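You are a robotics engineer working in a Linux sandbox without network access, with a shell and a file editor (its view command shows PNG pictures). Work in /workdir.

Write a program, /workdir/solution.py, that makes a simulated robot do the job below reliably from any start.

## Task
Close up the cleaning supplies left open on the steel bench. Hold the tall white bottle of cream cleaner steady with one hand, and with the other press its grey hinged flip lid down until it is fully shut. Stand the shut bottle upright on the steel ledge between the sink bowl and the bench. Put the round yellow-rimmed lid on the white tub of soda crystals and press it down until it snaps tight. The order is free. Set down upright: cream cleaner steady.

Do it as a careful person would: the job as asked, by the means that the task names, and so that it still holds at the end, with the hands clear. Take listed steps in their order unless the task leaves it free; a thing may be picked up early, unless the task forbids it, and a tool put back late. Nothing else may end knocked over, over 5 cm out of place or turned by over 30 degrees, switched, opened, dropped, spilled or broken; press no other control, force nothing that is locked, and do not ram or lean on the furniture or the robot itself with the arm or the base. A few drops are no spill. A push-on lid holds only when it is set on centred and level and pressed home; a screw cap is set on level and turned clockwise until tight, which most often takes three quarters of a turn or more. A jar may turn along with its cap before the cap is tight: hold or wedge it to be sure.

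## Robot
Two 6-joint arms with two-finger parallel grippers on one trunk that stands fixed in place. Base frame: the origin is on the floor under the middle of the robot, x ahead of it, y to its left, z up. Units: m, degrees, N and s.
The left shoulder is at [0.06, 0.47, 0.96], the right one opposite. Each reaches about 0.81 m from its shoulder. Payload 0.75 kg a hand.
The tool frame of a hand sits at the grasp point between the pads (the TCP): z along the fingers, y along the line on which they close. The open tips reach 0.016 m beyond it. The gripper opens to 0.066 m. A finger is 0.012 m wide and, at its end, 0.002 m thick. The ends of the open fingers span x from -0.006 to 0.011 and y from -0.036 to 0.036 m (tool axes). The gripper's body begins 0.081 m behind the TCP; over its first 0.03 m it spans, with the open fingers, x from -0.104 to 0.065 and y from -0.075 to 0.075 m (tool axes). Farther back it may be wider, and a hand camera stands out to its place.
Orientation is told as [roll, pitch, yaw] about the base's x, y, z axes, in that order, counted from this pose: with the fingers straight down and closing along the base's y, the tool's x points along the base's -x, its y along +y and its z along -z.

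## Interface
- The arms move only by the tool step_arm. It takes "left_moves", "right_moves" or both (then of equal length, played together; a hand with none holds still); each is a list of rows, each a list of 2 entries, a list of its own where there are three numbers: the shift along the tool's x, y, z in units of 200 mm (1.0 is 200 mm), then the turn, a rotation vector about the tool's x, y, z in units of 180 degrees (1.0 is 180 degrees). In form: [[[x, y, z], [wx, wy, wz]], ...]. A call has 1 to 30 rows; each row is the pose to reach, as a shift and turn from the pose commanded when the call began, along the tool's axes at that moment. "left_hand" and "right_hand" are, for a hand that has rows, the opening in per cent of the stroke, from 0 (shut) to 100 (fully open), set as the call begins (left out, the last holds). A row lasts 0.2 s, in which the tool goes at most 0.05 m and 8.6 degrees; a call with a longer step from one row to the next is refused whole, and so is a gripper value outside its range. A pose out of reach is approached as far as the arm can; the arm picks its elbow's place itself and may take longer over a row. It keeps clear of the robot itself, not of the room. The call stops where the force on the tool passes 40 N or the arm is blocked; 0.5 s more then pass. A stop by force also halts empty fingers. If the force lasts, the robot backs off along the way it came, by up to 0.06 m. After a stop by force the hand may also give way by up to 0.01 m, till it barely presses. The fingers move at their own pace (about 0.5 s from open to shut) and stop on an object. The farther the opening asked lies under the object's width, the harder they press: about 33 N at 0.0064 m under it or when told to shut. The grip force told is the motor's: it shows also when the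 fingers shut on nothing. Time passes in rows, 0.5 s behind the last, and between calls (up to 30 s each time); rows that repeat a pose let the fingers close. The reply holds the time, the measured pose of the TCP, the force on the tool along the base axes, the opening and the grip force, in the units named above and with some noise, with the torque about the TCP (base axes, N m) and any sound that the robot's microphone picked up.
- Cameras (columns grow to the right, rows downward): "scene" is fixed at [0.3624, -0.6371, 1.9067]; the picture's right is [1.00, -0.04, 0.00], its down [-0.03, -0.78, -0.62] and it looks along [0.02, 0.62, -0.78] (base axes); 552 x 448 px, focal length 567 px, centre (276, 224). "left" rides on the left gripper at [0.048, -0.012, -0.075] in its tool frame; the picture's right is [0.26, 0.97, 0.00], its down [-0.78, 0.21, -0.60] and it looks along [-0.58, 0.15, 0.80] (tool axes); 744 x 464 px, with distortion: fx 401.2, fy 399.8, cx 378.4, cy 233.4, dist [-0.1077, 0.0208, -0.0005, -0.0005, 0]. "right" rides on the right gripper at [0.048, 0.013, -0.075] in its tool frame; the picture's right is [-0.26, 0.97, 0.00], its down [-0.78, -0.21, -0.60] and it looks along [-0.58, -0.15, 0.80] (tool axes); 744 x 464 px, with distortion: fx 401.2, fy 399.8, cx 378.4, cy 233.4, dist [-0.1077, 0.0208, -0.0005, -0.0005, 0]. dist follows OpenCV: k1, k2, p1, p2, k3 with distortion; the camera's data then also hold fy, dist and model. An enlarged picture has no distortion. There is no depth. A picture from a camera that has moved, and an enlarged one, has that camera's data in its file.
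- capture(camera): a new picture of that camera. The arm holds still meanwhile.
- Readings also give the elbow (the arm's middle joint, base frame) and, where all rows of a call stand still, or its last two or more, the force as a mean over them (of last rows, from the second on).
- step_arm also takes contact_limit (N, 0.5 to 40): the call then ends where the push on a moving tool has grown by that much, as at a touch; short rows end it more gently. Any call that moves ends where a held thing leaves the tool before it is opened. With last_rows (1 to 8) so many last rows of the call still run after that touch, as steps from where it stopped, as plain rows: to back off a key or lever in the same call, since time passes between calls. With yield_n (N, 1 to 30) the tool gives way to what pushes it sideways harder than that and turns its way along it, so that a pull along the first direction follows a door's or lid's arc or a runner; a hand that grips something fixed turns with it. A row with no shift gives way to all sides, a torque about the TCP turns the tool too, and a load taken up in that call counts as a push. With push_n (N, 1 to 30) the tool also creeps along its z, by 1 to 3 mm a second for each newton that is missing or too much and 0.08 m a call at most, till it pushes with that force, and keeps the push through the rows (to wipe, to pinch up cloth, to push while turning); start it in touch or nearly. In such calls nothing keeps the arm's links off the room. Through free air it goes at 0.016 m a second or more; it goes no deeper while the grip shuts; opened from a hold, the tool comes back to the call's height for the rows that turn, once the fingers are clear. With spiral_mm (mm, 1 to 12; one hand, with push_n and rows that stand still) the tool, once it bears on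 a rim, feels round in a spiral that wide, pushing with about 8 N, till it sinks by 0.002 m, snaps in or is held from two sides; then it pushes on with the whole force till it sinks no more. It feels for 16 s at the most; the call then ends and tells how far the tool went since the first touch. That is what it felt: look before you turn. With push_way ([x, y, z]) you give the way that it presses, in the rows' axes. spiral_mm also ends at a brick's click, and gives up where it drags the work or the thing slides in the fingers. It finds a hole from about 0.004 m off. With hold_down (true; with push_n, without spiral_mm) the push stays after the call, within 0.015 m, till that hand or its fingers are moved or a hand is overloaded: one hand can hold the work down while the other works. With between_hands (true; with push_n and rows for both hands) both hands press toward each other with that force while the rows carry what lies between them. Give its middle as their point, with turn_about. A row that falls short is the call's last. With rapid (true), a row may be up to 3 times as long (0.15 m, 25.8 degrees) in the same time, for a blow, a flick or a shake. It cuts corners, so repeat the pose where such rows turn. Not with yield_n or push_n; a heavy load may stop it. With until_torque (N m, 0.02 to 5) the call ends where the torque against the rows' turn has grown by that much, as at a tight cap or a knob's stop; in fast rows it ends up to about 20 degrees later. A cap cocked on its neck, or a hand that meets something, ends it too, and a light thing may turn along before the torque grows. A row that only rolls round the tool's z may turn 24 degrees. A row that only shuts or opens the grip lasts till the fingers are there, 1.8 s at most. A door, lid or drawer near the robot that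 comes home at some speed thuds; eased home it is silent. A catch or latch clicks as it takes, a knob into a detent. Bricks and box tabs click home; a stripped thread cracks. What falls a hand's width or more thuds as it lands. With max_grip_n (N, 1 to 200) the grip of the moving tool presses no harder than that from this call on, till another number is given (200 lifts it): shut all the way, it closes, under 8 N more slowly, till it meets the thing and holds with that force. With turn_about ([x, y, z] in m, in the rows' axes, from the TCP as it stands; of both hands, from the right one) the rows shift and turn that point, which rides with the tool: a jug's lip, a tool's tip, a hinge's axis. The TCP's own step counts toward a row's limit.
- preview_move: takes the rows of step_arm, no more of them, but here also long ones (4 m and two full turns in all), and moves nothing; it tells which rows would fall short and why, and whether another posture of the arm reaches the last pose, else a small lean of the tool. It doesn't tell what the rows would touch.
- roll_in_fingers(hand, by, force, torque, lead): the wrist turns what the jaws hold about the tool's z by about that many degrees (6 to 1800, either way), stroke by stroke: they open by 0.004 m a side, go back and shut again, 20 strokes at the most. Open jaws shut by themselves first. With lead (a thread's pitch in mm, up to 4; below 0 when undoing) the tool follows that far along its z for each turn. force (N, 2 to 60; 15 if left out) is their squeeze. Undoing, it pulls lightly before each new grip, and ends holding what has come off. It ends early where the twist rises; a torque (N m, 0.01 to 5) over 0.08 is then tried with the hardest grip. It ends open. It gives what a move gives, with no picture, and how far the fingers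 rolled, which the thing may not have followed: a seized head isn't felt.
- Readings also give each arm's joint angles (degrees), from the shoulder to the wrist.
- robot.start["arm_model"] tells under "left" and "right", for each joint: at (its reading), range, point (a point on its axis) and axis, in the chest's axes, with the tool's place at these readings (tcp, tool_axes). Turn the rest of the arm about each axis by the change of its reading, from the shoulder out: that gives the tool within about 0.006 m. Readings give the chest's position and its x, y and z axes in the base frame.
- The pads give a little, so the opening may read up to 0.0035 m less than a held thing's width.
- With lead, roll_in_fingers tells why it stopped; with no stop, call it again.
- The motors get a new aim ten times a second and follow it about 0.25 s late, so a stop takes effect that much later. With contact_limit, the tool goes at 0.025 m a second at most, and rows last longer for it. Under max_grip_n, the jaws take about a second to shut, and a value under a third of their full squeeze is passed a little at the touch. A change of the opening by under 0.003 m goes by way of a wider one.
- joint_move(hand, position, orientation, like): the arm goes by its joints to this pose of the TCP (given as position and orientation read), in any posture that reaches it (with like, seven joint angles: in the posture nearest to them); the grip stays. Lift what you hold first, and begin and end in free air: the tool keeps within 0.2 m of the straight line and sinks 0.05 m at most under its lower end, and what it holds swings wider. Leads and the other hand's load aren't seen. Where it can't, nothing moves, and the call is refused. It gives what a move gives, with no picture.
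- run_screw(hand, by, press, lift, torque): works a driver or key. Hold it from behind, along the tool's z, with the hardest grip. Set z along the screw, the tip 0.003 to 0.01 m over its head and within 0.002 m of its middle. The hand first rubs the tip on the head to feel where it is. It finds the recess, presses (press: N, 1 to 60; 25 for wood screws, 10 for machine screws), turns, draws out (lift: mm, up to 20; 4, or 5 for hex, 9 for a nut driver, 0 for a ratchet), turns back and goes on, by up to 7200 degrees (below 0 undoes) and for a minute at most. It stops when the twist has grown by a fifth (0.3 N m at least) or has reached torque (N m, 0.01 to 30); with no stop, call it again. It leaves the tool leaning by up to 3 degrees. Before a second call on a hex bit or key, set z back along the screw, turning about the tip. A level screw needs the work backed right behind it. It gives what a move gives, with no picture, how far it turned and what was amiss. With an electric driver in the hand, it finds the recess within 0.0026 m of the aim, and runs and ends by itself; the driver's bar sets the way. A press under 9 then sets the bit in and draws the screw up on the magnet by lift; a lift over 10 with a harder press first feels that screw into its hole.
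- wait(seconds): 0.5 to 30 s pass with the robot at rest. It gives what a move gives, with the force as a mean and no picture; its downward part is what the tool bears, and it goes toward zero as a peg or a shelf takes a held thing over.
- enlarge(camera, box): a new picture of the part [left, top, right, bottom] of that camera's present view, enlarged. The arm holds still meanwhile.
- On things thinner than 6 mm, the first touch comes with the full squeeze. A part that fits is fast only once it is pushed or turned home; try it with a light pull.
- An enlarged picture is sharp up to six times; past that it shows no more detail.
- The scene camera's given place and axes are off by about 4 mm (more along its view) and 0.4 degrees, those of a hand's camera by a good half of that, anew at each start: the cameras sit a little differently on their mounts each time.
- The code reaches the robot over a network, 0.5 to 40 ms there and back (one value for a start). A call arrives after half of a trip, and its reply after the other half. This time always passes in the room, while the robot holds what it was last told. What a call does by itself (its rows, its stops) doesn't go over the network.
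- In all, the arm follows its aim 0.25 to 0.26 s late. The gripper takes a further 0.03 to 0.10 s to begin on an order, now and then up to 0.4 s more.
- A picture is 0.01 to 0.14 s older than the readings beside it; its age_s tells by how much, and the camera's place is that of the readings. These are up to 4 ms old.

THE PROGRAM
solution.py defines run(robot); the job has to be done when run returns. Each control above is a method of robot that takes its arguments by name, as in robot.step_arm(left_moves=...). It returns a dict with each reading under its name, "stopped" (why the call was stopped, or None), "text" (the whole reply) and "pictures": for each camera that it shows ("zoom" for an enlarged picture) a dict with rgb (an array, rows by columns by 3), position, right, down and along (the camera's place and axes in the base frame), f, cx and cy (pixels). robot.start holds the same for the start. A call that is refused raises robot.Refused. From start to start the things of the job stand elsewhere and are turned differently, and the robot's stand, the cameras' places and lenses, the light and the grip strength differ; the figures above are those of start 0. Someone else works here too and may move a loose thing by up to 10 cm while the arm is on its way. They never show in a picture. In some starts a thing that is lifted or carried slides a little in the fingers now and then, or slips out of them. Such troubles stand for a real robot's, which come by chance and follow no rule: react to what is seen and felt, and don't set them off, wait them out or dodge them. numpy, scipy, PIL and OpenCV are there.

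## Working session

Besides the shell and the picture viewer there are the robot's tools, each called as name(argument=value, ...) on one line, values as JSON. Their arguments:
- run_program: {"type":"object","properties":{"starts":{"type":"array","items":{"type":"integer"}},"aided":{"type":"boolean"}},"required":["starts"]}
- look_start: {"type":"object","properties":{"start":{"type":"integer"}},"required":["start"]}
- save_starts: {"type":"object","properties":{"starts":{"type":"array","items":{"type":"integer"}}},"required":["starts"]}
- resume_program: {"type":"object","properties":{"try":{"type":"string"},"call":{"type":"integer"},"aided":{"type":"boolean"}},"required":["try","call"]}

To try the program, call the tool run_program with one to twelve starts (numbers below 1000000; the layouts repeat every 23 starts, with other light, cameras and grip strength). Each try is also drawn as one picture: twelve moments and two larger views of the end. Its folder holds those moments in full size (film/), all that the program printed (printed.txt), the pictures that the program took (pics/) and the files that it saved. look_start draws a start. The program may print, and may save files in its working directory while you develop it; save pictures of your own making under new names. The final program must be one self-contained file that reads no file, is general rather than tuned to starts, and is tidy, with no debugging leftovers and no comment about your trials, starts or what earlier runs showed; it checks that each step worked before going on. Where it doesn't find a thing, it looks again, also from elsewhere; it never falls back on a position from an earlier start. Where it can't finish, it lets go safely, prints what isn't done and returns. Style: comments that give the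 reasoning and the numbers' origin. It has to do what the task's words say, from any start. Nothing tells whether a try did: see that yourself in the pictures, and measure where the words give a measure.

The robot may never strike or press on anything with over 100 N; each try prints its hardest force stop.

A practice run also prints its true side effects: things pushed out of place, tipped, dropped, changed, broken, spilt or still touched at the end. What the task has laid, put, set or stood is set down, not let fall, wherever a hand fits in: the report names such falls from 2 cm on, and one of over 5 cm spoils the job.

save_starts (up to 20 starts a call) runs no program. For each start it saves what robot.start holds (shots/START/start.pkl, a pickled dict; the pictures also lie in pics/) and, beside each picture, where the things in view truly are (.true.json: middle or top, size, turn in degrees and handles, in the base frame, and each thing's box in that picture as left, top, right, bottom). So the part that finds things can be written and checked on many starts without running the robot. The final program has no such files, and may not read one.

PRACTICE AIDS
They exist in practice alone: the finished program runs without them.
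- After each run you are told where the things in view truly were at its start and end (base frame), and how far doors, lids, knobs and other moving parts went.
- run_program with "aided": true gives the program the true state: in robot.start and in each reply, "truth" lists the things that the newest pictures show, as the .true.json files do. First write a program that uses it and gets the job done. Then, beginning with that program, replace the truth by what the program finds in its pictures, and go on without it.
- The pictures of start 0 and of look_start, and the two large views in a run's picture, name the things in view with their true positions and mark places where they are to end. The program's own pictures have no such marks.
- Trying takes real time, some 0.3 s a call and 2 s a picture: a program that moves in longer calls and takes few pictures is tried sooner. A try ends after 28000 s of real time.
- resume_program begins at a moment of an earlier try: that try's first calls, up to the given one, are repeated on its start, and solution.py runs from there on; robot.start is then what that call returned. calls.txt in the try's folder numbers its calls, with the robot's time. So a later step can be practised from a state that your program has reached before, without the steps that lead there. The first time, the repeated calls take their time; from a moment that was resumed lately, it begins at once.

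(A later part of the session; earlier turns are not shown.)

```bash
cd /workdir && cat src/i_close.py
```

```text
# ---------------------------------------------------------------- the tub's lid

# The lid is wider than the gripper opens, and flat on top. So it is slid till it juts out over the
# bench's edge and is pinched there, one finger over its rim and one under.
INSET = 0.021                                       # of its middle; the edge is rounded for 0.008 m
BITE = 0.021                                        # this deep, its skirt hooks behind the lower pad
SET_BACK = BITE + 0.006                             # laid this far off centre, the finger clears the tub


class Watch:
    """A camera that stands still and sees the tub, and the lid at it, in enlarged pictures."""

    def __init__(self, robot, left):
        self.robot, self.left = robot, left
        self.camera = self.wide = self.tub = self.level = None
        self.pushed = np.zeros(3)                   # how far nudges at the lid have slid the tub

    def find_tub(self):
        """Looks for the open tub with the scene camera, or else with the left hand's."""
        for camera, spread in (("scene", 0.007), ("left", 0.1)):
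            if camera == "left":
                self.left.move([0.28, 0.14, 1.25], tool_axes(np.radians(-57), np.radians(55)), speed=0.25)
            self.camera, self.wide = camera, View(self.robot.capture(camera=camera)["pictures"][camera])
            if any(self.measure(place, spread) for _, place in spot_tubs(self.wide, TUB_REGION, 0.25, 0.0015)):
                return
        raise Trouble("the open tub is not to be seen")

    def enlarged(self, place, reach=0.1):
        half = max(reach * self.wide.focal[0] / np.linalg.norm(place - self.wide.eye), self.wide.size[1] / 12)
        pixel = np.clip(self.wide.pixels(place - 0.025 * UP), half, self.wide.size - half)
        box = [int(x) for x in np.r_[pixel - half, pixel + half]]
        return View(self.robot.enlarge(camera=self.camera, box=box)["pictures"]["zoom"])

    def measure(self, place, spread):
        """Finds the open tub's rim near this place. It is level, which corrects the camera's tilt."""
        view = self.enlarged(place)
        score, place = spot_tubs(view, place, 0.02, 0.001)[0]
        found = fit_tub(view, place, spread)
        log("tub", round(score, 2), found)  #dbg
        if found is None or score < 0.6 or abs(found[0][2] - place[2]) > 0.06:      # other things score under 0.45
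            return False
        self.tub, self.level = found[0], levelled(found[1]).T
        return True

    def sight(self, place, reach):
        """The likeliest place of the tub within reach of this one: its score, the place and the lid."""
        view = self.enlarged(place, reach + 0.08)
        view.turn(self.level, self.tub)
        lid = find_lid(view, place[2] + 0.01, UP, 0.2)
        tubs = [(0.0, place)]
        if lid is not None:
            hide_lid(view, *lid[:2])
        for score, at in spot_tubs(view, place, reach, 0.0003 + reach / 100, covered=True):
            # A lid that lies on it hides the rim and a stripe, but speaks for the place itself.
            covered = lid is not None and np.linalg.norm(lid[0] - at) < 0.04 and lid[0][2] - at[2] < 0.015
            tubs.append((score + 0.3 * covered * (score > 0.15), at))
        log("  sight", reach, [(round(s, 2), np.round(1000 * (at - self.tub))[:2]) for s, at in tubs[1:]])  #dbg
        return *max(tubs, key=lambda tub: tub[0]), lid

    def lid(self):
        """The lid's label from the middle of the rim, and its normal; None if it isn't at the tub.
        Keeps track of the tub, too."""
        score, place, lid = self.sight(self.tub, 0.02)
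        if score < 0.45:                            # half hidden, or moved
            elsewhere = self.sight(self.sight(self.tub, 0.13)[1], 0.02)
            if elsewhere[0] > max(0.35, score + 0.05):
                score, place, lid = elsewhere
        if score < 0.2:
            raise Trouble("the tub is no longer to be seen")
        if np.linalg.norm(place - self.tub) > 0.004:            # half hidden, it is seen to 3 mm
            self.tub = place
        log("  watch: lid", lid and (np.round(1000 * (lid[0] - self.tub), 1), np.degrees(lid[1][:2]).round(1), lid[2]))  #dbg
        tell(self.robot, "lid", "tub")  #dbg
        return None if lid is None else (lid[0] - self.tub, lid[1])

    def lid_lies_on_tub(self):
        with contextlib.suppress(Trouble):
            seen = self.tub is not None and self.lid()
            return bool(seen) and np.linalg.norm(seen[0]) < 0.05
        return False


def see_lid(arm, height, normal=UP):
    """The lid from the hand, or None. The hand's tilt is read wrong by some degrees, which the
    lid's known normal shows: returns the corrected middle, that error and the corrected view."""
    view = arm.look()
    found = find_lid(view, height, normal)
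    if found is None:
        return None
    error = levelled(found[1]) @ levelled(normal).T
    view.turn(error.T, arm.p)
    log("  lid", arm.p + error.T @ (found[0] - arm.p), np.degrees(found[1][:2]).round(1), found[2])  #dbg
    return arm.p + error.T @ (found[0] - arm.p), error, view


def survey(arm, x=0.27, y=-0.3):
    """Points the right camera down at the front of the bench, from above all that stands on it."""
    arm.move([x, y, 1.13], tool_axes(np.radians(15), np.radians(107)), speed=0.25, opening=STROKE)


def look_for_front(robot, arm):
    """The x of the bench's front edge."""
    for y in (-0.33, -0.42):
        survey(arm, y=y)
        front = find_edge(arm.look(), y, 0.12)
        if front is not None:
            return front
    front = find_edge(View(robot.capture(camera="scene")["pictures"]["scene"]), -0.05, 0.012)
    if front is None:
        raise Trouble("the bench's edge is not to be seen")
    return front


def look_for_lid(arm, bench):
    """The lid on the bench. It shows the hand's tilt and the height of the bench, and with those
    the front edge is seen more truly."""
    for x, y in ((0.27, -0.3), (0.27, -0.22), (0.27, -0.4), (0.35, -0.32), (0.25, -0.14)):
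        survey(arm, x, y)
        seen = see_lid(arm, BENCH_TOP + LABEL_OVER_SKIRT)
        if seen is not None and abs(seen[0][2] - BENCH_TOP) < 0.04:
            lid, _, view = seen
            view.eye = view.eye + (BENCH_TOP + LABEL_OVER_SKIRT - lid[2]) * UP
            bench.correct_front(find_edge(view, lid[1], 0.12))
            return lid
    raise Trouble("the tub's lid is not to be seen on the bench")


def hover_over_lid(arm, lid, normal=UP, azimuth=None, steepest=75):
    """Looks at the lid from near by, with the fingers as steep as the arm can work there. Returns
    its middle, in the hand's own readings, and axes that put both fingertips at one height."""
    for _ in range(2):
        out = heading(bearing(lid - SHOULDER[arm.side]) if azimuth is None else azimuth)
        for dip in range(steepest, 30, -10):
            axes = tool_axes(bearing(out), np.radians(dip))
            place = lid - axes @ [-0.025, 0, 0.12]
            if arm.reaches(place, axes) and arm.reaches(lid + 0.06 * out + 0.05 * UP, axes):
                break
        arm.move(place, axes, speed=0.2, opening=STROKE)
        seen = see_lid(arm, lid[2], normal)
        if seen is None:
            break
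        before, lid = lid, seen[0]
        if np.linalg.norm(lid - before) < 0.04:
            return lid, turn(turn_of(seen[1]) @ out * out) @ axes
    raise Trouble("the tub's lid is not where it was")


def drag_lid(arm, lid, axes, shift):
    """Slides the lid with a fingertip on its top. That needs no room beside it, but the tip slips."""
    top = lid + TOP_OVER_LABEL * UP - axes @ TIP_CORNER
    arm.move(top + 0.02 * UP, axes, opening=0.0)
    arm.follow([(top - 0.007 * UP, axes)], speed=0.03)
    say(arm, "touch", round(1000 * (arm.p[2] - top[2]), 1))  #dbg
    # Aiming 5 mm under the touch keeps some 6 N on it.
    arm.follow([(arm.p - 0.005 * UP + shift, axes)], speed=0.05)
    say(arm, "dragged")  #dbg
    arm.move(arm.p + 0.04 * UP, axes)


def shove_lid(arm, lid, axes, shift, height, opening):
    """Pushes the lid by its rim, with the fingertips at this height. Parted, they keep it on course."""
    way = unit(shift)
    reach = np.sqrt(LID_RADIUS ** 2 - (opening / 2) ** 2) + 0.005
    touch = np.r_[(lid - reach * way)[:2], height] - axes @ TIP_MIDDLE
    arm.move(touch - 0.016 * way + 0.035 * UP, axes, opening=opening)
    arm.move(touch - 0.016 * way, axes, speed=0.04)
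    arm.move(touch + shift, axes, speed=0.025 + 0.2 * np.linalg.norm(shift))
    say(arm, "shoved", np.round(1000 * shift))  #dbg
    arm.move(touch + shift - 0.01 * way, axes, speed=0.05)
    arm.move(arm.p + 0.04 * UP, axes)


def way_to_edge(lid, front, tub):
    """The shift that takes the lid to the edge and past the tub, and whether the hand has room to
    push it from behind."""
    def room(shift, behind, needed):
        path = lid + np.linspace(0, 1, 12)[:, None] * shift - behind * unit(shift)
        return np.linalg.norm((path - tub)[:, :2], axis=1).min() - needed

    slants = sorted(np.linspace(-0.7, 0.7, 15), key=abs)
    shifts = [(front + INSET - lid[0]) * np.array([1, slant, 0]) for slant in slants]
    # The gripper's rail is 0.15 m wide and passes at the height of the rim.
    rooms = [(min(room(shift, 0, LID_RADIUS + RIM_RADIUS), 0.03), min(room(shift, 0.045, 0.075 + RIM_RADIUS), 0.015))
             for shift in shifts]
    best = int(np.argmax([min(lid_room - 0.015, hand_room) for lid_room, hand_room in rooms]))
    if min(rooms[best]) < -0.008:
        return shifts[int(np.argmax([lid_room for lid_room, _ in rooms]))], False
    return shifts[best], True


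def slide_to_edge(arm, bench, tub):
    """Slides the lid till it juts out over the edge; returns where it then lies."""
    for _ in range(6):
        lid = look_for_lid(arm, bench)
        log("inset", round(1000 * (lid[0] - bench.front)))  #dbg
        tell(arm.robot, "lid", "tub", cam="right")  #dbg
        if lid[0] - bench.front < INSET + 0.008:
            return lid
        shift, from_behind = way_to_edge(lid, bench.front, tub)
        near, axes = hover_over_lid(arm, lid, azimuth=bearing(-shift) if from_behind else None)
        if np.linalg.norm((near - lid)[:2]) > 0.025:
            continue                                # it has been moved meanwhile
        if from_behind:
            shove_lid(arm, near, axes, shift, near[2] - LABEL_OVER_SKIRT / 2, 0.04)
        else:
            drag_lid(arm, near, axes, shift * min(1, 0.06 / np.linalg.norm(shift)))
    raise Trouble("the tub's lid would not slide to the edge")


def holds_lid(arm):
    return 0.002 < arm.width < 0.015


def pinch_lid(arm, lid, bench):
    """Pinches the jutting rim. Returns the hand's axes that will hold the lid level."""
    # The wrist needs 0.24 m of room from the shoulder's axis; the hand comes as square as that allows.
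    for azimuth in np.radians([-10, -15, -20, -25, -30, -35, -40]):
        ahead = heading(azimuth)
        if np.linalg.norm((lid - 0.25 * ahead - SHOULDER[arm.side])[:2]) > 0.24:
            break
    # Sloping by 18 degrees, the hand's body stays clear of the robot's own table.
    axes = tool_axes(azimuth, np.radians(18), -np.pi / 2)
    arm.move(lid - 0.1 * ahead + 0.12 * UP, axes, speed=0.2, opening=STROKE)
    # In this posture the readings are off in another way, by up to 35 mm, and the camera looks to
    # the left of the fingers: so the first look is taken with the hand swung to the right.
    for aside, swing, doubt in ((0.045, -0.17, 0.06), (0.012, 0.0, 0.015)):
        arm.move(lid - 0.095 * ahead + aside * np.cross(ahead, UP) + 0.04 * UP, turn(swing * UP) @ axes)
        seen = see_lid(arm, lid[2])
        if seen is None or np.linalg.norm((seen[0] - lid)[:2]) > doubt:
            raise Trouble("the tub's lid is not where it was")
        lid, error, _ = seen
    pinch = lid - (LID_RADIUS - BITE) * ahead - (LABEL_OVER_SKIRT - 0.005) * UP - axes @ TIP_MIDDLE
    arm.move(pinch - (BITE + 0.023) * ahead + 0.01 * UP, error @ axes, opening=0.036)
    arm.move(pinch - (BITE + 0.013) * ahead, error @ axes, speed=0.05, within=0.002)
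    if arm.follow([(pinch, error @ axes)], speed=0.03) and (pinch - arm.p) @ ahead < 0.007:
        say(arm, "at rim", np.round(1000 * (arm.p - pinch), 1))  #dbg
        arm.grip(0.0, rows=5)
        say(arm, "pinched")  #dbg
    else:                                           # the fingers have met the bench: it is nearer than it seemed
        bench.front -= 0.005
    if not holds_lid(arm):
        arm.grip(0.036, rows=4)
        arm.move(pinch - 0.05 * ahead, speed=0.04)
        raise Trouble("the fingers missed the lid's rim")
    return error @ tool_axes(azimuth, 0.0, -np.pi / 2)


def carry_lid(arm, poses, speed):
    for _ in range(3):
        arrived = arm.follow(poses, speed)
        if not holds_lid(arm):
            raise Trouble("the lid slipped out of the fingers")
        if arrived:
            return
        poses = poses[-1:]
    raise Trouble(f"the lid met something: {arm.stopped}")


def bring_lid_over_tub(arm, watch, high):
    """Carries the lid at this height till it is over the tub, wherever that now stands."""
    level = arm.axes
    for _ in range(3):
        tub = watch.tub
        # Turned to the left, the hand reaches farther.
        for swing in np.radians(np.arange(0, 90, 10)):
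            axes = turn(swing * UP) @ level
            over = np.r_[(tub - (SET_BACK + LID_RADIUS - BITE + TIP) * axes[:, 2])[:2], high]
            if bearing(axes[:, 2]) > -0.2 and arm.reaches(over + [0.04, 0.04, 0], axes):
                break
        carry_lid(arm, [(over, axes)], 0.12)
        watch.lid()
        if np.linalg.norm(watch.tub - tub) < 0.015:
            return
    raise Trouble("the tub does not stay in one place")


def lower_lid(arm, watch):
    """Steers the pinched lid down onto the rim by what the watching camera sees."""
    level = arm.axes
    ahead = unit(level[:, 2] * [1, 1, 0])
    for clearance in (0.028, 0.016, 0.016, 0.016, None):
        seen = watch.lid()
        if seen is None:
            raise Trouble("the held lid is not to be seen over the tub")
        offset, normal = seen
        # It droops by some 10 degrees, and comes to rest where its skirt crosses the rim.
        height = (offset + SET_BACK / 2 * levelled(normal) @ ahead)[2] - LABEL_OVER_SKIRT
        miss = (offset + SET_BACK * ahead) * [1, 1, 0]
        log("  gap", round(1000 * height, 1), "miss", np.round(1000 * miss, 1))  #dbg
        if clearance is None or height < 0.022 and np.linalg.norm(miss) < 0.003:
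            break
        if np.linalg.norm(miss) > 0.02:             # too far to the side to sink at the same time
            clearance = max(height, 0.035)
        carry_lid(arm, [(arm.p - miss + (clearance - height) * UP, level)], 0.04)
    if np.linalg.norm(miss) > 0.007:
        raise Trouble("the lid could not be brought over the tub")
    carry_lid(arm, [(arm.p - miss - height * UP, level)], 0.02)
    say(arm, "laid")  #dbg


def lay_lid_on_tub(arm, watch, level):
    """Lays the pinched lid on the rim, a little short of the middle; failing that, back where it was."""
    ahead = unit(level[:, 2] * [1, 1, 0])
    start, pinched = arm.pose
    # 50 mm over the rim, its drooping far side still clears it.
    high = start[2] + TUB_HEIGHT + 0.05
    # Inward first, so that it is over the bench and not over its edge.
    way_up = [(start + 0.025 * UP, pinched), (start + 0.05 * (ahead + UP), pinched),
              (np.r_[(start + 0.075 * ahead)[:2], high], level)]
    try:
        carry_lid(arm, way_up, 0.1)
        say(arm, "lifted")  #dbg
        bring_lid_over_tub(arm, watch, high)
        lower_lid(arm, watch)
    except Trouble:
        if holds_lid(arm):
            arm.follow([(np.r_[arm.p[:2], high], arm.axes), *way_up[::-1], (start + 0.006 * ahead, pinched)], 0.08)
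        raise
    finally:
        # The lid's near side sinks with the lower finger, which then has to pass under its skirt.
        for opening in (0.02, 0.035, 0.05, STROKE):
            arm.grip(opening, rows=1)
        back = -0.05 * unit(arm.axes[:, 2] * [1, 1, 0])
        arm.move(arm.p + back - 0.005 * UP, speed=0.05)
        arm.move(np.r_[arm.p[:2], high + 0.04])


def nudge_lid(arm, place, offset, normal):
    """Off centre, the lid hangs down on the side where it juts out. Pushed from there, its skirt
    guides it round the rim; the last 7 mm only bend the arm or slide the tub along."""
    way, off = -unit(offset * [1, 1, 0] / 0.008 + normal * [1, 1, 0] / 0.1), np.linalg.norm(offset[:2])
    # Parted fingers keep it on course over a long way, but they have to face that way.
    parted = off > 0.015 and way @ unit((place - SHOULDER[arm.side]) * [1, 1, 0]) > 0.1
    # Its low side has to rise as it goes. Steeper fingers overhang and hold it down, so that it jams.
    lid, axes = hover_over_lid(arm, place, normal, bearing(way) if parted else None, steepest=60)
    height = lid[2] - LID_RADIUS * np.arccos(normal[2]) - LABEL_OVER_SKIRT + 0.003
    shove_lid(arm, lid, axes, (off + 0.007) * way, height, 0.03 if parted else 0.0)


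def press_lid(arm, place, normal):
    """Presses on the lid's middle, harder step by step up to some 35 N, till it snaps."""
    lid, axes = hover_over_lid(arm, place, normal)
    top = lid + TOP_OVER_LABEL * UP - axes @ TIP_CORNER
    arm.move(top + 0.02 * UP, axes, opening=0.0)
    for depth in (0.012, 0.02, 0.028):
        arm.follow([(top - depth * UP, axes)], speed=0.025)
        say(arm, "press")  #dbg
        if "snap" in arm.heard or arm.stopped:
            break
    arm.move(top + 0.06 * UP, axes, speed=0.08)


def seat_and_press_lid(arm, watch):
    """Nudges the laid lid till it drops over the rim, and presses it home."""
    presses, nudged_from = 0, None
    for _ in range(8):
        arm.move(*arm.home, speed=0.25)             # out of the watching camera's way
        seen = watch.lid()
        if nudged_from is not None:
            watch.pushed += watch.tub - nudged_from
        if seen is None or np.linalg.norm(seen[0]) > 0.05:
            raise Trouble("the lid does not lie on the tub")
        offset, normal = seen
        tilt, off = np.arccos(normal[2]), np.linalg.norm(offset[:2])
        # Where its skirt stands on the rim, it is tilted by 4 degrees or more.
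        seated = tilt < 0.035 and off < 0.012
        # Seated and twice pressed in full, it is home even if the snap went unheard.
        if "snap" in arm.heard and off < 0.015 or seated and presses >= 2:
            return
        # Only a skirt that hangs over the rim takes the tub along.
        slid = nudged_from is not None and np.linalg.norm(watch.tub - nudged_from) > 0.006
        if seated or not presses and (off < 0.003 or slid and off < 0.012):
            presses, nudged_from = presses + 1, None
            press_lid(arm, watch.tub + offset, normal)
        elif np.linalg.norm(watch.pushed) < 0.03:
            presses, nudged_from = 0, watch.tub
            nudge_lid(arm, watch.tub + offset, offset, normal)
        else:
            raise Trouble("more nudges at the lid would push the tub out of its place")
    raise Trouble("the lid did not snap onto the tub")
```

```bash
cd /workdir && cat src/d_lid.py src/g_bench.py src/x_dbg.py; cat tools/lib.py; cat /tmp/t2.py; cat runs/043_start73/log.txt | tail -80
```

```text
# ---------------------------------------------------------------- the tub's lid in pictures

LID_RADIUS = 0.058
LABEL_OVER_SKIRT = 0.0075                           # the pictures give the label's plane
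TOP_OVER_LABEL = 0.0025
BAND_RADII = (0.0483, 0.0421)                       # the label's blue band, outside and inside


def band_outlines(view):
    """Runs of pixels where blue meets yellow. Glare pales both, so weaker colours are tried too."""
    red, green, blue = np.moveaxis(view.rgb, 2, 0)
    for strength in (1.0, 0.5, 0.2):
        yellow = ((red > (1 + 0.7 * strength) * blue + 15) & (green > (1 + 0.35 * strength) * blue + 10)
                  & (red > 0.95 * green) & (green > 0.55 * red))
        navy = (blue > (1 + 0.4 * strength) * red + 10) & (blue > (1 + 0.15 * strength) * green)
        border = navy & ndimage.binary_dilation(yellow, iterations=3)
        groups, count = ndimage.label(ndimage.binary_dilation(border, iterations=3))
        sizes = np.bincount(groups[border], minlength=count + 1)
        for group in np.argsort(-sizes)[:3]:
            if sizes[group] >= 40:
                yield np.argwhere(border & (groups == group))[::sizes[group] // 200 + 1, ::-1].astype(float)


def band_edges(view, centre, normal, reach):
    """Pixels on the outer and the inner edge of the blue band, near where a pose puts them."""
    angles = np.linspace(0, 2 * np.pi, 120, endpoint=False)
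    edges = []
    for radius, outward in zip(BAND_RADII, (1, -1)):
        pixels = view.pixels(ring(centre, radius + outward * np.linspace(-reach, reach, 31), angles, normal))
        colour = sample(view.rgb, pixels)
        dark, bright = colour[:4].mean(0), colour[-4:].mean(0)
        good = view.inside(pixels).all(0) & (dark[:, 2] > dark[:, 0] + 15) & (bright[:, 0] > dark[:, 0] + 25)
        rise = np.maximum(bright[:, 0] - dark[:, 0], 1)
        at = np.clip(np.sum(np.clip((bright[:, 0] - colour[..., 0]) / rise, 0, 1), 0) - 0.5, 0, 29.99)
        k, spoke = at.astype(int), np.arange(len(angles))
        edge = pixels[k, spoke] + (at - k)[:, None] * (pixels[k + 1, spoke] - pixels[k, spoke])
        edges.append(edge[good])
    return edges


def fit_rings(view, edges, radii, centre, normal, spread, noise):
    """The pose of concentric circles from edge pixels; `spread` (rad) is the doubt in `normal`."""
    rays = view.rays(np.concatenate(edges))
    radius = np.concatenate([np.full(len(e), r) for e, r in zip(edges, radii)])
    axes = levelled(normal)

    def pose(x):
        return centre + x[:3] / 1000, unit(normal + (x[3] * axes[:, 0] + x[4] * axes[:, 1]) / 100)

    def misses(x):
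        middle, n = pose(x)
        spokes = view.eye + rays * (((middle - view.eye) @ n) / (rays @ n))[:, None] - middle
        return np.linalg.norm(spokes, axis=1) - radius

    def misfit(x):
        # Stray pixels count less and less with their distance; the doubt in the normal does not.
        miss = misses(x) / noise
        return np.r_[miss * np.sqrt(2 / (1 + np.hypot(1, miss))), x[3:] / 100 / spread]

    x = least_squares(misfit, np.zeros(5)).x
    return (*pose(x), np.abs(misses(x)))


def find_lid(view, height, normal=UP, spread=0.1):
    """Middle and normal of the lid's label, or None. `height` is only a first guess at its z."""
    best = None
    for pixels in band_outlines(view):
        flat = view.on_plane(pixels, height * UP)
        a, b, c = np.linalg.lstsq(np.c_[2 * flat[:, :2], np.ones(len(flat))], np.sum(flat[:, :2] ** 2, 1), rcond=None)[0]
        size = np.sqrt(max(c + a * a + b * b, 1e-6)) / BAND_RADII[0]
        if not 0.4 < size < 2.5:
            continue
        centre = view.eye + (np.array([a, b, height]) - view.eye) / size
        centre, tilted, _ = fit_rings(view, [pixels], [BAND_RADII[0] - 0.0005], centre, normal, spread / 4, 0.001)
        for reach in (0.003, 0.0025, 0.0022):
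            edges = band_edges(view, centre, tilted, reach)
            if min(map(len, edges)) < 25:
                break
            centre, tilted, miss = fit_rings(view, edges, BAND_RADII, centre, tilted, spread, 0.0002)
        else:
            fitting = int(np.sum(miss < 0.0004))
            if fitting > 60 and (best is None or fitting > best[2]):
                best = (centre, tilted, fitting)
            if fitting > 200:                       # of 240 points on the two edges
                break
    return best


def hide_lid(view, centre, normal):
    """Blanks the lid out of the picture: its blue band could pass for a stripe of the tub."""
    angles = np.linspace(0, 2 * np.pi, 40)
    outline = np.concatenate([ring(centre + z * normal, LID_RADIUS, angles, normal)
                              for z in (TOP_OVER_LABEL, -LABEL_OVER_SKIRT)])
    cv2.fillConvexPoly(view.rgb, cv2.convexHull(np.int32(view.pixels(outline))), (np.nan,) * 3)


# ---------------------------------------------------------------- the bench and the ledge in pictures

# The fitted furniture, measured once. Where the robot stands in front of it is found anew.
BENCH_TOP = 0.888
LEDGE_TOP = 0.880
LEDGE_FROM_FRONT = 0.355                            # its middle, from the front edge of the bench
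LEDGE_TO_BOWL = 0.075                               # from its middle to the bowl, on the left
LEDGE_TO_JOINT = 0.110                              # and to the joint with the bench, on the right
STRIP = 0.002                                       # the pitch at which lines are searched for


def strips(view, origin, along, length, width):
    """Log brightness on a level patch: rows run along `along`, and follow each other leftward."""
    across, ahead = np.mgrid[0:width:STRIP, 0:length:2 * STRIP]
    pixels = view.pixels(origin + ahead[..., None] * along + across[..., None] * np.cross(UP, along))
    light = sample(np.log(cv2.GaussianBlur(view.rgb.mean(2), (0, 0), 0.6) + 8), pixels)
    return np.where(view.inside(pixels), ndimage.uniform_filter1d(light, 3, axis=1), np.nan)


def rises(light, rows):
    """How much brighter it is so many rows on than so many rows back."""
    rise = np.roll(light, -rows, 0) - np.roll(light, rows, 0)
    rise[:rows] = rise[-rows:] = np.nan
    return rise


def find_edge(view, y, slant):
    """The x of the bench's front edge at this y, or None. The edge runs within `slant` (rad) of
    the base's y."""
    scores, nearest = [], 0.18
    for angle in np.arange(-slant, slant + 1e-6, 0.006):
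        along = np.cross(heading(angle), UP)
        light = strips(view, np.array([nearest, y, BENCH_TOP]) - 0.25 * along, along, 0.5, 0.34)
        # The steel is brighter than the cupboard under it, and has no lines of its own for 0.11 m.
        rise = np.minimum(np.fmax(rises(light, 2), 2 * (light - np.roll(light, 2, 0))), rises(light, 6) + 0.05)
        share = np.nan_to_num(np.clip(rise / 0.25, 0, 1)).mean(1)
        lines = np.nan_to_num(np.clip(np.abs(rises(light, 1)) / 0.25, 0, 1)).mean(1)
        scores.append([share[k] - lines[k + 5:k + 55].max() for k in range(len(lines) - 40)])
    score = np.max(scores, axis=0)
    # Marks on the steel score under 0.12. The robot's own table may score more, but it ends
    # nearer, so the farthest edge is the one.
    edges = np.flatnonzero((score > 0.22) & (score == ndimage.maximum_filter1d(score, 19)))
    log("edges", nearest + STRIP * edges, score[edges])  #dbg
    return nearest + STRIP * edges[-1] if len(edges) else None


def find_ledge(view, front, slant):
    """The middle of the ledge, from the bowl's edge and the joint on either side of it; or None."""
    best = (0.1, None)
    for angle in np.arange(-slant, slant + 1e-6, 0.006):
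        along = heading(angle)
        origin = np.array([front + 0.03, -0.05, LEDGE_TOP + 0.003])
        light = strips(view, origin, along, 0.5, 0.6)
        bowl = np.nan_to_num(np.clip(-rises(light, 2)[:, 25:] / 0.15, 0, 1))
        groove = np.minimum(np.roll(light, 2, 0), np.roll(light, -2, 0)) - light
        joint = np.nan_to_num(np.clip(groove / 0.06, 0, 1))
        bowl, joint = (ndimage.maximum_filter1d(x.mean(1) - ndimage.median_filter(x.mean(1), 21), 5) for x in (bowl, joint))
        rows = np.arange(round(LEDGE_TO_JOINT / STRIP), len(bowl) - round(LEDGE_TO_BOWL / STRIP))
        score = np.sqrt(np.maximum(bowl[rows + round(LEDGE_TO_BOWL / STRIP)], 0)
                        * np.maximum(joint[rows - round(LEDGE_TO_JOINT / STRIP)], 0))
        row = rows[score.argmax()]
        if score.max() > max(best[0], 1.4 * score[np.abs(rows - row) > 10].max()):
            # The ledge runs along the base's x: take its y where it was seen best, near the front.
            y = (origin + 0.2 * along + row * STRIP * np.cross(UP, along))[1]
            best = (score.max(), np.array([front + LEDGE_FROM_FRONT, y, LEDGE_TOP]))
    return best[1]


np.set_printoptions(precision=4,suppress=True,linewidth=200)
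import pickle
D=np.radians
def log(*x):
    with open('log.txt','a') as f: print(*x,file=f)
def truth(reply): return {t['name']:t for t in reply.get('truth',[])}
def say(a,tag='',*more):
    log(tag,a.side,a.p,'c-p',np.round((a.command[0]-a.p)*1000),'F',a.force.round(),'w',a.width,'q',np.round(np.degrees(a.q)),a.stopped or '',a.heard,*more)
def tell(robot,*names,cam='scene'):
    if 'truth' not in robot.start: return
    T=truth(robot.capture(camera=cam))
    for k,t in T.items():
        if any(k.endswith(n) for n in names) and not (k.endswith('flip lid') and 'flip lid' not in names): log('      TRUE',k,{k:v for k,v in t.items() if k in('centre','tilt','now')})


import glob,sys,re,ast,time
sys.path.insert(0,'/workdir/tools')
from geo import load,truth as truth_of
for f in sorted(glob.glob('/workdir/src/[a-w]_*.py')): exec(open(f).read())
np.set_printoptions(precision=4,suppress=True,linewidth=200)
def V(f): return View(load(f))
def save(name,ims,cols):
    h=max(i.shape[0] for i in ims); w=max(i.shape[1] for i in ims)
    rows=(len(ims)+cols-1)//cols; W=np.zeros((rows*h,cols*w,3),np.uint8)
    for k,i in enumerate(ims):
        i=np.clip(i,0,255).astype(np.uint8)
        if i.ndim==2: i=np.dstack([i]*3)
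        W[k//cols*h:k//cols*h+i.shape[0],k%cols*w:k%cols*w+i.shape[1]]=i
    cv2.imwrite(name,W[...,::-1])
def dots(im,px,col=(255,0,0),r=1):
    for p in np.reshape(px,(-1,2)): cv2.circle(im,(int(round(p[0]*16)),int(round(p[1]*16))),r*16,col,-1,cv2.LINE_AA,4)
exec(open('/workdir/tools/lib.py').read())
def log(*a): pass
import os
for d in sorted(glob.glob('/workdir/runs/0[234]*_start*')):
    r=int(d.split('/')[-1][:3]); s=int(d.split('start')[1])
    if r not in (30,38,39,40): continue
    z=sorted(glob.glob(d+'/pics/*_zoom.png'))
    if not z: continue
    T=truth_of(s%23); t=np.array(T['soda crystals tub']['centre']); t[2]=.995
    v=V(z[0]); sc,pl=spot_tubs(v,t,0.02,0.001)[0]
    f=fit_tub(v,pl,0.007)
    print(d[-11:],round(sc,2),f and (np.round(1000*(f[0]-t)),np.degrees(f[1][:2]).round(1)),round(np.degrees(np.arcsin(unit(v.eye-t)[2]))))
  collar left [0.5865 0.2432 1.1526] in tool [ 1.9  6.7 66.3]
  spot 1.29 [0.6058 0.2356 1.1494]
  spot 1.13 [0.6332 0.2234 1.1486]
  spot 0.94 [0.665  0.2084 1.1457]
  spot 0.84 [0.7227 0.1789 1.1415]
  match 3.79
  collar left [0.5854 0.2439 1.1539] in tool [ 3.1 -3.4 65.3]
stands [ 7.  3. -2.] [0.0102 0.0279 0.9996] 0.0
tub 0.87 None
tub 0.5 None
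tub 0.43 None
tub 0.9 (array([ 0.3498, -0.1333,  0.9938]), array([0.024 , 0.0026, 0.9997]))
  lid [ 0.3697 -0.2861  0.8997] [2.6 0.5] 240
edges [0.236] [0.6098]
inset 134
  lid [ 0.3715 -0.2878  0.8947] [2.5 0.5] 232
shoved right [ 0.3172 -0.2878  0.9088] c-p [-1.  0.  6.] F [11.  8. -1.] w 0.0402 q [ 42.  -7. 130. -15.  47.  51.]  heard: click [-113.   -0.   -0.]
  lid [ 0.2553 -0.2878  0.9002] [3.1 0.7] 240
edges [0.238] [0.3486]
inset 17
  lid [ 0.2609 -0.2947  0.9025] [-0.9  0.6] 214
  lid [ 0.2613 -0.2941  0.9025] [-1.1  0.3] 199
at rim right [ 0.2122 -0.2777  0.9051] c-p [1. 0. 4.] F [-4. 11. -9.] w 0.036 q [ 98.  13. 144. -63.  83.  69.]  heard: click [ 0.5 -0.3  0.2]
pinched right [ 0.2129 -0.2773  0.9067] c-p [ 0. -0.  3.] F [-3.  7. -0.] w 0.0126 q [ 98.  13. 144. -63.  83.  68.]  heard: click
lifted right [ 0.2842 -0.2965  1.0644] c-p [ 2. -1.  8.] F [-1. -2. -9.] w 0.0051 q [ 82. -10. 143. -86.  96.  43.]  heard: click
  sight 0.02 [(np.float64(0.46), array([1., 1.]))]
  watch: lid (array([-46.,  15.,  53.]), array([9.4, 1. ]), 218)
  sight 0.02 [(np.float64(0.46), array([1., 0.]))]
  watch: lid (array([-46. ,  15.6,  52.9]), array([9.5, 1. ]), 220)
  gap 43.2 miss [-19.1  13.2   0. ]
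  sight 0.02 [(np.float64(0.52), array([0., 1.]))]
  watch: lid (array([-27.5,   1. ,  51.5]), array([9.8, 1.2]), 215)
  gap 41.7 miss [-0.6 -1.4  0. ]
  sight 0.02 [(np.float64(0.41), array([0., 1.]))]
  sight 0.13 [(np.float64(0.28), array([0., 0.])), (np.float64(0.21), array([130.,  67.])), (np.float64(0.19), array([130., 112.]))]
  sight 0.02 [(np.float64(0.4), array([0., 1.]))]
  watch: lid (array([-26.4,   1.3,  22.7]), array([9.9, 1.2]), 221)
  gap 12.9 miss [ 0.5 -1.1  0. ]
laid right [ 0.2879 -0.1373  1.0193] c-p [-0. -0. -1.] F [-1.  2.  7.] w 0.0052 q [ 85.  16. 119. -91.  91.  46.]  heard: click
  sight 0.02 [(np.float64(0.58), array([0., 1.]))]
  watch: lid (array([-30.1,   2.5,   3.4]), array([-8.4,  1.2]), 222)
  lid [ 0.3334 -0.1434  1.0006] [-6.8  2.3] 240
shoved right [ 0.2998 -0.1377  1.0039] c-p [7. 2. 7.] F [ -9. -14.  -3.] w 0.0303 q [ 68.   5. 100. -31.  70.  83.]  heard: click [37. -4. -0.]
  sight 0.02 [(np.float64(0.11), array([-4., 14.]))]
  sight 0.13 [(np.float64(0.2), array([130.,  67.])), (np.float64(0.19), array([130., 109.])), (np.float64(0.18), array([130.,  27.]))]
  sight 0.02 [(np.float64(0.22), array([141.,  58.]))]
TROUBLE close_tub: Trouble('the tub is no longer to be seen')
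  sight 0.02 [(np.float64(0.11), array([-4., 14.]))]
  sight 0.13 [(np.float64(0.2), array([130.,  67.])), (np.float64(0.19), array([130., 114.])), (np.float64(0.18), array([130.,  27.]))]
  sight 0.02 [(np.float64(0.22), array([141.,  58.]))]
tub 0.64 None
tub 0.49 None
tub 0.44 None
tub 0.75 (array([ 0.3594, -0.1592,  0.9719]), array([-0.0357,  0.0255,  0.999 ]))
  lid [ 0.3622 -0.1418  1.003 ] [2.4 0.9] 194
  lid [ 0.3635 -0.1432  1.0032] [2.2 1.2] 240
TROUBLE close_tub: Trouble("the tub's lid is not to be seen on the bench")
  sight 0.02 [(np.float64(0.09), array([3., 5.])), (np.float64(0.01), array([ 19., -20.]))]
  sight 0.13 [(np.float64(0.16), array([125.,  98.])), (np.float64(0.16), array([126., 122.])), (np.float64(0.15), array([125.,  32.]))]
  sight 0.02 [(np.float64(0.21), array([145.,  78.])), (np.float64(0.2), array([145., 106.]))]
tub 0.64 (array([ 0.3432, -0.0966,  0.9406]), array([ 0.0582, -0.1248,  0.9905]))
  lid [ 0.361  -0.1401  1.0033] [2.7 0.6] 69
  lid [ 0.3624 -0.1418  1.0034] [2.5 0.8] 187
  lid [ 0.3636 -0.1428  1.003 ] [2.1 1.1] 240
TROUBLE close_tub: Trouble("the tub's lid is not to be seen on the bench")
  sight 0.02 [(np.float64(0.19), array([ 13., -20.]))]
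  sight 0.13 [(np.float64(0.24), array([ 14., -46.])), (np.float64(0.2), array([  58., -114.])), (np.float64(0.2), array([  8., -26.]))]
  sight 0.02 [(np.float64(0.35), array([ 14., -47.]))]
tub 0.64 (array([ 0.3434, -0.0965,  0.9406]), array([ 0.0456, -0.1301,  0.9904]))
  lid [ 0.3619 -0.1405  1.0029] [2.4 0.9] 182
  lid [ 0.3634 -0.1426  1.0032] [2.1 1.2] 240
TROUBLE close_tub: Trouble("the tub's lid is not to be seen on the bench")
  sight 0.02 [(np.float64(0.15), array([ 13., -20.])), (np.float64(0.05), array([-20.,   8.]))]
  sight 0.13 [(np.float64(0.24), array([ 14., -46.])), (np.float64(0.2), array([  6., -26.])), (np.float64(0.2), array([  58., -114.]))]
  sight 0.02 [(np.float64(0.33), array([ 15., -47.]))]
tub 0.64 (array([ 0.3435, -0.0969,  0.9414]), array([ 0.0433, -0.1313,  0.9904]))
  lid [ 0.3612 -0.1401  1.0028] [2.5 0.6] 70
  lid [ 0.3621 -0.1418  1.003 ] [2.4 0.9] 188
  lid [ 0.3635 -0.1427  1.0036] [2.2 1.2] 240
TROUBLE close_tub: Trouble("the tub's lid is not to be seen on the bench")
```

```bash
cd /workdir && cat src/h_bottle.py
```

```text
# ---------------------------------------------------------------- the bottle

COLLAR_GRIP = np.array([0.002, 0.0, 0.006])         # where the collar's middle is held, in tool axes
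HOLDING_DIP = np.radians(20)                        # any steeper, the fingers meet the flip lid
PRESSING_DIPS = np.radians([28, 24, 20, 16])        # flatter reaches farther; at 12 the finger lies flat
HANDS_APART = np.radians(52)                        # least azimuth of each hand when both are at the cap
BOTTLE_LOAD = np.radians([0, -0.85, -0.55, 0, -0.5, 0])     # measured extra lag of the joints
CARRY_HEIGHT = 0.016                                # a bottle that slips from here stays standing
CARRY_SPEED = 0.05
HINGES = np.radians(np.arange(0, 360, 7.5))         # the bearings and openings of the flip lid that are tried
OPENINGS = np.radians([0, 10, 20, 30, 40, 50, 60, 75, 90])


def see_collar(arm, expected):
    """The picture, the collar's middle and its axis."""
    view = arm.look()
    found = find_collar(view, expected[2], 0.45, expected)
    if found is None:
        raise Trouble(f"the {arm.side} camera does not see the bottle's cap")
    log("  collar", arm.side, found[0], "in tool", np.round(1000 * arm.axes.T @ (found[0] - arm.p), 1))  #dbg
    return view, *found


def look_out(arm, azimuth, radius):
    """Points the hand outward from its shoulder, from over the height of the bottle."""
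    azimuth = np.radians(azimuth)
    arm.move(SHOULDER[arm.side] + radius * heading(azimuth) + 0.27 * UP, tool_axes(azimuth, np.radians(32)),
             speed=0.25, opening=STROKE)


def search_bottle(left):
    """Roughly where the cap is."""
    for azimuth, radius in ((-52, 0.28), (-64, 0.3), (-38, 0.3), (-22, 0.3), (-76, 0.32), (-52, 0.38)):
        look_out(left, azimuth, radius)
        found = find_collar(left.look(), BENCH_TOP + COLLAR_OVER_FOOT, 0.7)
        log("search", azimuth, found and found[0])  #dbg
        if found is not None:
            return found[0]
    raise Trouble("no standing bottle is to be seen")


def azimuth_to(arm, collar):
    """Straight out from the shoulder, but leaving room for the other hand at the cap."""
    azimuth = bearing(collar - SHOULDER[arm.side])
    return max(azimuth, HANDS_APART) if arm.side == "right" else min(azimuth, -HANDS_APART)


def face_collar(arm, collar, azimuth):
    """Brings the open hand to 0.16 m from the cap and returns the collar as seen from there."""
    for _ in range(3):
        place = np.r_[(collar - 0.16 * heading(azimuth))[:2], BENCH_TOP + COLLAR_OVER_FOOT + 0.04]
        arm.move(place, tool_axes(azimuth, PRESSING_DIPS[0]), speed=0.2, opening=STROKE)
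        before, collar = collar, see_collar(arm, collar)[1]
        if np.linalg.norm((collar - before)[:2]) < 0.04:
            return collar
    raise Trouble("the bottle does not stay in one place")


def close_in(arm, collar, axes):
    """Looks at the cap from 55 mm before the grip. Its width tells the distance, and a thing
    behind it can make it look wider: so it looks from a step aside, too, till two views agree."""
    sightings = []
    for aside in (0.0, 0.012, -0.012, 0.02, -0.02):
        arm.move(collar - axes @ (COLLAR_GRIP + [0, -aside, 0.055]), axes, speed=0.08)
        with contextlib.suppress(Trouble):
            view, seen, up = see_collar(arm, collar)
            for other in sightings:
                if np.linalg.norm(seen - other) < 0.003:
                    return view, (seen + other) / 2, up
            sightings.append(seen)
            if np.linalg.norm(seen - collar) > 0.02:        # moved, or seen wrong from afar
                collar = seen
    if len(sightings) < 3:
        raise Trouble(f"the {arm.side} camera does not see the bottle's cap from near by")
    return view, np.median(sightings, axis=0), up


def holds_collar(arm):
    return 0.027 < arm.width < 0.036


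def grip_collar(arm, collar, axes):
    arm.move(collar - axes @ (COLLAR_GRIP + [0, 0, 0.015]), axes, speed=0.08)
    view, seen, _ = see_collar(arm, collar)
    if np.linalg.norm(seen - collar) > 0.015:
        raise Trouble("the bottle has been moved")
    ray = unit(seen - view.eye)
    arm.move(seen + ray * (ray @ (collar - seen)) - axes @ COLLAR_GRIP, axes, speed=0.04, within=0.002)
    arm.grip(0.0, rows=4)
    say(arm, "grip")  #dbg
    if not holds_collar(arm):
        raise Trouble("the fingers missed the bottle's collar")


def back_off(arm, distance=0.1):
    """Opens the hand and draws it back along its fingers."""
    arm.relax()
    arm.grip(STROKE, rows=3)
    arm.move(arm.p - distance * arm.axes[:, 2], speed=0.1)


def reach_for_bottle(left, collar):
    """Closes in on the collar with the arm pointing straight at it, as it carries best."""
    azimuth = bearing(collar - SHOULDER[left.side])
    return close_in(left, face_collar(left, collar, azimuth), tool_axes(azimuth, HOLDING_DIP))


def set_bottle_down(arm, height):
    """Lowers the held bottle till it stands, from about this height of the hand on, and lets go."""
    for depth in (0.012, 0.024, 0.036):
        if not holds_collar(arm):
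            break
        goal = np.r_[arm.p[:2], height - depth]
        arm.follow([(goal, arm.axes)], speed=0.025)
        say(arm, "down", height - depth)  #dbg
        if arm.p[2] > goal[2] + 0.006:
            break
    back_off(arm, 0.075)


def carry_bottle(arm, way, ledge):
    """Carries the held bottle low through these places, stands it at the last and lets go."""
    start, held = arm.pose

    def pose(place):
        axes = turn([0, 0, bearing(place - SHOULDER[arm.side]) - bearing(held[:, 2])]) @ held
        return np.r_[(place - axes @ COLLAR_GRIP)[:2], start[2] + CARRY_HEIGHT], axes

    def surface(y):
        return LEDGE_TOP if y > ledge[1] - LEDGE_TO_JOINT + 0.03 else BENCH_TOP

    arm.load = BOTTLE_LOAD
    try:
        for leg in [(start + CARRY_HEIGHT * UP, held), *map(pose, way)]:
            for _ in range(4):
                # After a stop the arm has sagged: lift again before going on.
                lift = [(np.r_[arm.p[:2], leg[0][2]], arm.axes)] if arm.stopped else []
                arrived = arm.follow(lift + [leg], CARRY_SPEED, learn=0.5)
                say(arm, "carry", round(1000 * (arm.p[2] - start[2])))  #dbg
                if not holds_collar(arm):
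                    raise Trouble("the bottle slipped out of the fingers")
                if arrived and abs(arm.p[2] - leg[0][2]) < 0.005:
                    break
            if not arrived:
                raise Trouble(f"the bottle met something: {arm.stopped}")
    finally:
        set_bottle_down(arm, start[2] + surface(arm.p[1]) - surface(start[1]))


def pressing_axes(right, collar, spare=0.0):
    """The steepest hand that reaches over the cap and `spare` farther, or None."""
    azimuth = azimuth_to(right, collar)
    beyond = np.r_[(collar + (0.02 + spare) * heading(azimuth))[:2], BENCH_TOP + COLLAR_OVER_FOOT + 0.08]
    hands = (tool_axes(azimuth, dip) for dip in PRESSING_DIPS)
    return next((axes for axes in hands if right.reaches(beyond, axes)), None)


def bring_in_reach(left, right, collar, front, ledge):
    """Moves a bottle that the right hand can't reach to the nearest free place where it can."""
    right.move(*right.home, speed=0.25)
    watch = Watch(left.robot, left)
    watch.find_tub()
    joint = ledge[1] - LEDGE_TO_JOINT
    shifts = np.mgrid[-0.35:0.05:0.01, -0.35:0.01:0.01, 0:1].reshape(3, -1).T
    for shift in sorted(shifts, key=np.linalg.norm):
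        # The bottle's foot reaches 0.042 m from its axis; 0.03 m more allow for what is seen wrong.
        # The dish rack takes up the bench from 0.33 m behind its edge.
        place = collar + shift
        path = collar + np.linspace(0.3, 1, 8)[:, None] * shift
        if (0.072 < place[0] - front < 0.258 and place[1] < joint - 0.05
                and np.linalg.norm((path - watch.tub)[:, :2], axis=1).min() > RIM_RADIUS + 0.072
                and pressing_axes(right, place, spare=0.02) is not None):
            log("bring to", place, "tub", watch.tub)  #dbg
            off_ledge = [np.r_[place[0], collar[1:]]] if collar[1] > joint else []
            _, collar, _ = reach_for_bottle(left, collar)
            grip_collar(left, collar, left.axes)
            carry_bottle(left, off_ledge + [place], ledge)
            return place
    raise Trouble("there is no free place where both hands reach the bottle")


def press_flip_lid(right, shut, axes, hinge):
    """Presses the flip lid down to where the hand is at `shut`. True if it got there."""
    # Pressed from straight above, a lid this far open may fall back: sweep it over from the hinge's side.
    back = heading(hinge)
    right.move(shut + 0.03 * back + 0.03 * UP, axes, speed=0.08, within=0.002)
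    right.follow([(shut - 0.004 * back, axes)], speed=0.03)
    say(right, "swept")  #dbg
    for depth in (0.008, 0.014, 0.02):              # the arm gives about 1 mm for each newton
        right.follow([(shut - 0.004 * back - depth * UP, axes)], speed=0.02)
        say(right, "pressed", round(1000 * (right.p[2] - shut[2]), 1))  #dbg
        if "click" in right.heard or right.stopped:
            break
    home = abs(right.p[2] - shut[2]) < 0.005
    right.move(shut + 0.02 * UP, axes, speed=0.06)
    return home


def shut_flip_lid(left, right, front, ledge):
    """Holds the bottle by its collar with the left hand and presses the flip lid shut with the
    right. Ends with the left hand still holding it."""
    collar = search_bottle(left)
    collar = face_collar(left, collar, azimuth_to(left, collar))
    if pressing_axes(right, collar) is None:
        collar = bring_in_reach(left, right, collar, front, ledge)
        collar = face_collar(left, collar, azimuth_to(left, collar))
    holding, pressing = tool_axes(azimuth_to(left, collar), HOLDING_DIP), pressing_axes(right, collar, spare=-0.01)
    if pressing is None:
        raise Trouble("the bottle stands out of the right hand's reach")

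    # Each hand's readings are off in their own way, so each measures the cap for itself. The right
    # one does so first: its open fingers would be in the way of the left ones.
    azimuth = azimuth_to(right, collar)
    view, cap, up = close_in(right, face_collar(right, collar, azimuth), pressing)
    if np.linalg.norm((cap - collar)[:2]) > 0.045:
        raise Trouble("the bottle has been moved")
    scores = flip_lid_scores(view, cap, up, HINGES, OPENINGS)
    shut = cap + (HINGE[1] + CUP_SPAN[1]) * UP - pressing @ TIP_CORNER
    waiting = shut - 0.07 * heading(azimuth) + 0.035 * UP
    right.move(waiting, pressing, opening=0.0)

    before, (view, collar, up) = collar, close_in(left, collar, holding)
    if np.linalg.norm(collar - before) > 0.03:
        raise Trouble("the bottle has been moved")
    scores += flip_lid_scores(view, collar, up, HINGES, OPENINGS)
    hinge, opening = np.unravel_index(scores.argmax(), scores.shape)
    log("hinge", np.degrees(wrap(HINGES[hinge])).round(), "open", np.degrees(OPENINGS[opening]).round(), scores.max().round(2), "dip", np.degrees(np.arcsin(-pressing[2, 2])).round())  #dbg
    grip_collar(left, collar, holding)
    right.heard = ""
    home = press_flip_lid(right, shut, pressing, HINGES[hinge])
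    right.move(waiting - 0.06 * heading(azimuth), pressing)
    # A catch that had taken before gives no click.
    if "click" not in right.heard and not (OPENINGS[opening] == 0 and home):
        raise Trouble("the flip lid did not click shut")


def stand_on_ledge(left, ledge):
    """Takes the bottle, held or not, to the ledge and checks that it stands there. Returns whether
    it is still shut: fingers that slide up the collar could catch the flip lid."""
    # The side toward the bench has the more room; 0.68 m is as far as the arm carries well.
    goal = ledge + [0, -0.005, COLLAR_OVER_FOOT]
    goal[0] = min(goal[0], SHOULDER["left"][0] + np.sqrt(0.68 ** 2 - (goal - SHOULDER["left"])[1] ** 2))

    def in_place(collar):
        return abs(collar[1] - goal[1]) < 0.03 and abs(collar[0] - goal[0]) < 0.05

    if not holds_collar(left):
        view, collar, up = reach_for_bottle(left, search_bottle(left))
        if not in_place(collar):
            grip_collar(left, collar, left.axes)
    if holds_collar(left):
        # First across to the ledge, then along it: the dish rack stands in the corner between.
        carry_bottle(left, [np.r_[min(left.p[0], goal[0]), goal[1:]], goal], ledge)
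        view, collar, up = close_in(left, goal, left.axes)
    opening = OPENINGS[flip_lid_scores(view, collar, up, HINGES, OPENINGS).max(0).argmax()]
    log("stands", np.round(1000 * (collar - goal)), up, np.degrees(opening)); tell(left.robot, "bottle", "flip lid", cam="left")  #dbg
    left.move(left.p - 0.03 * left.axes[:, 2], speed=0.1)
    if not in_place(collar) or up[2] < np.cos(0.25):                # the hand's own tilt is in doubt by 0.15
        raise Trouble("the bottle does not stand upright on the ledge")
    return opening < np.radians(15)


def look_for_ledge(robot, left, front):
    """The ledge in the scene camera, or else in the left hand's; that hand has to be empty."""
    look_out(left, -52, 0.28)                       # clear of the lines that are looked for
    ledge = find_ledge(View(robot.capture(camera="scene")["pictures"]["scene"]), front, 0.012)
    if ledge is None:
        left.move(*left.home, speed=0.25)
        left.move([front + 0.08, 0.29, 1.06], tool_axes(np.radians(-25), np.radians(65)), opening=0.0)
        ledge = find_ledge(left.look(), front, 0.1)
        left.move(*left.home, opening=STROKE)
    log("ledge", ledge)  #dbg
    if ledge is None:
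        raise Trouble("the ledge is not to be seen")
    return ledge
```

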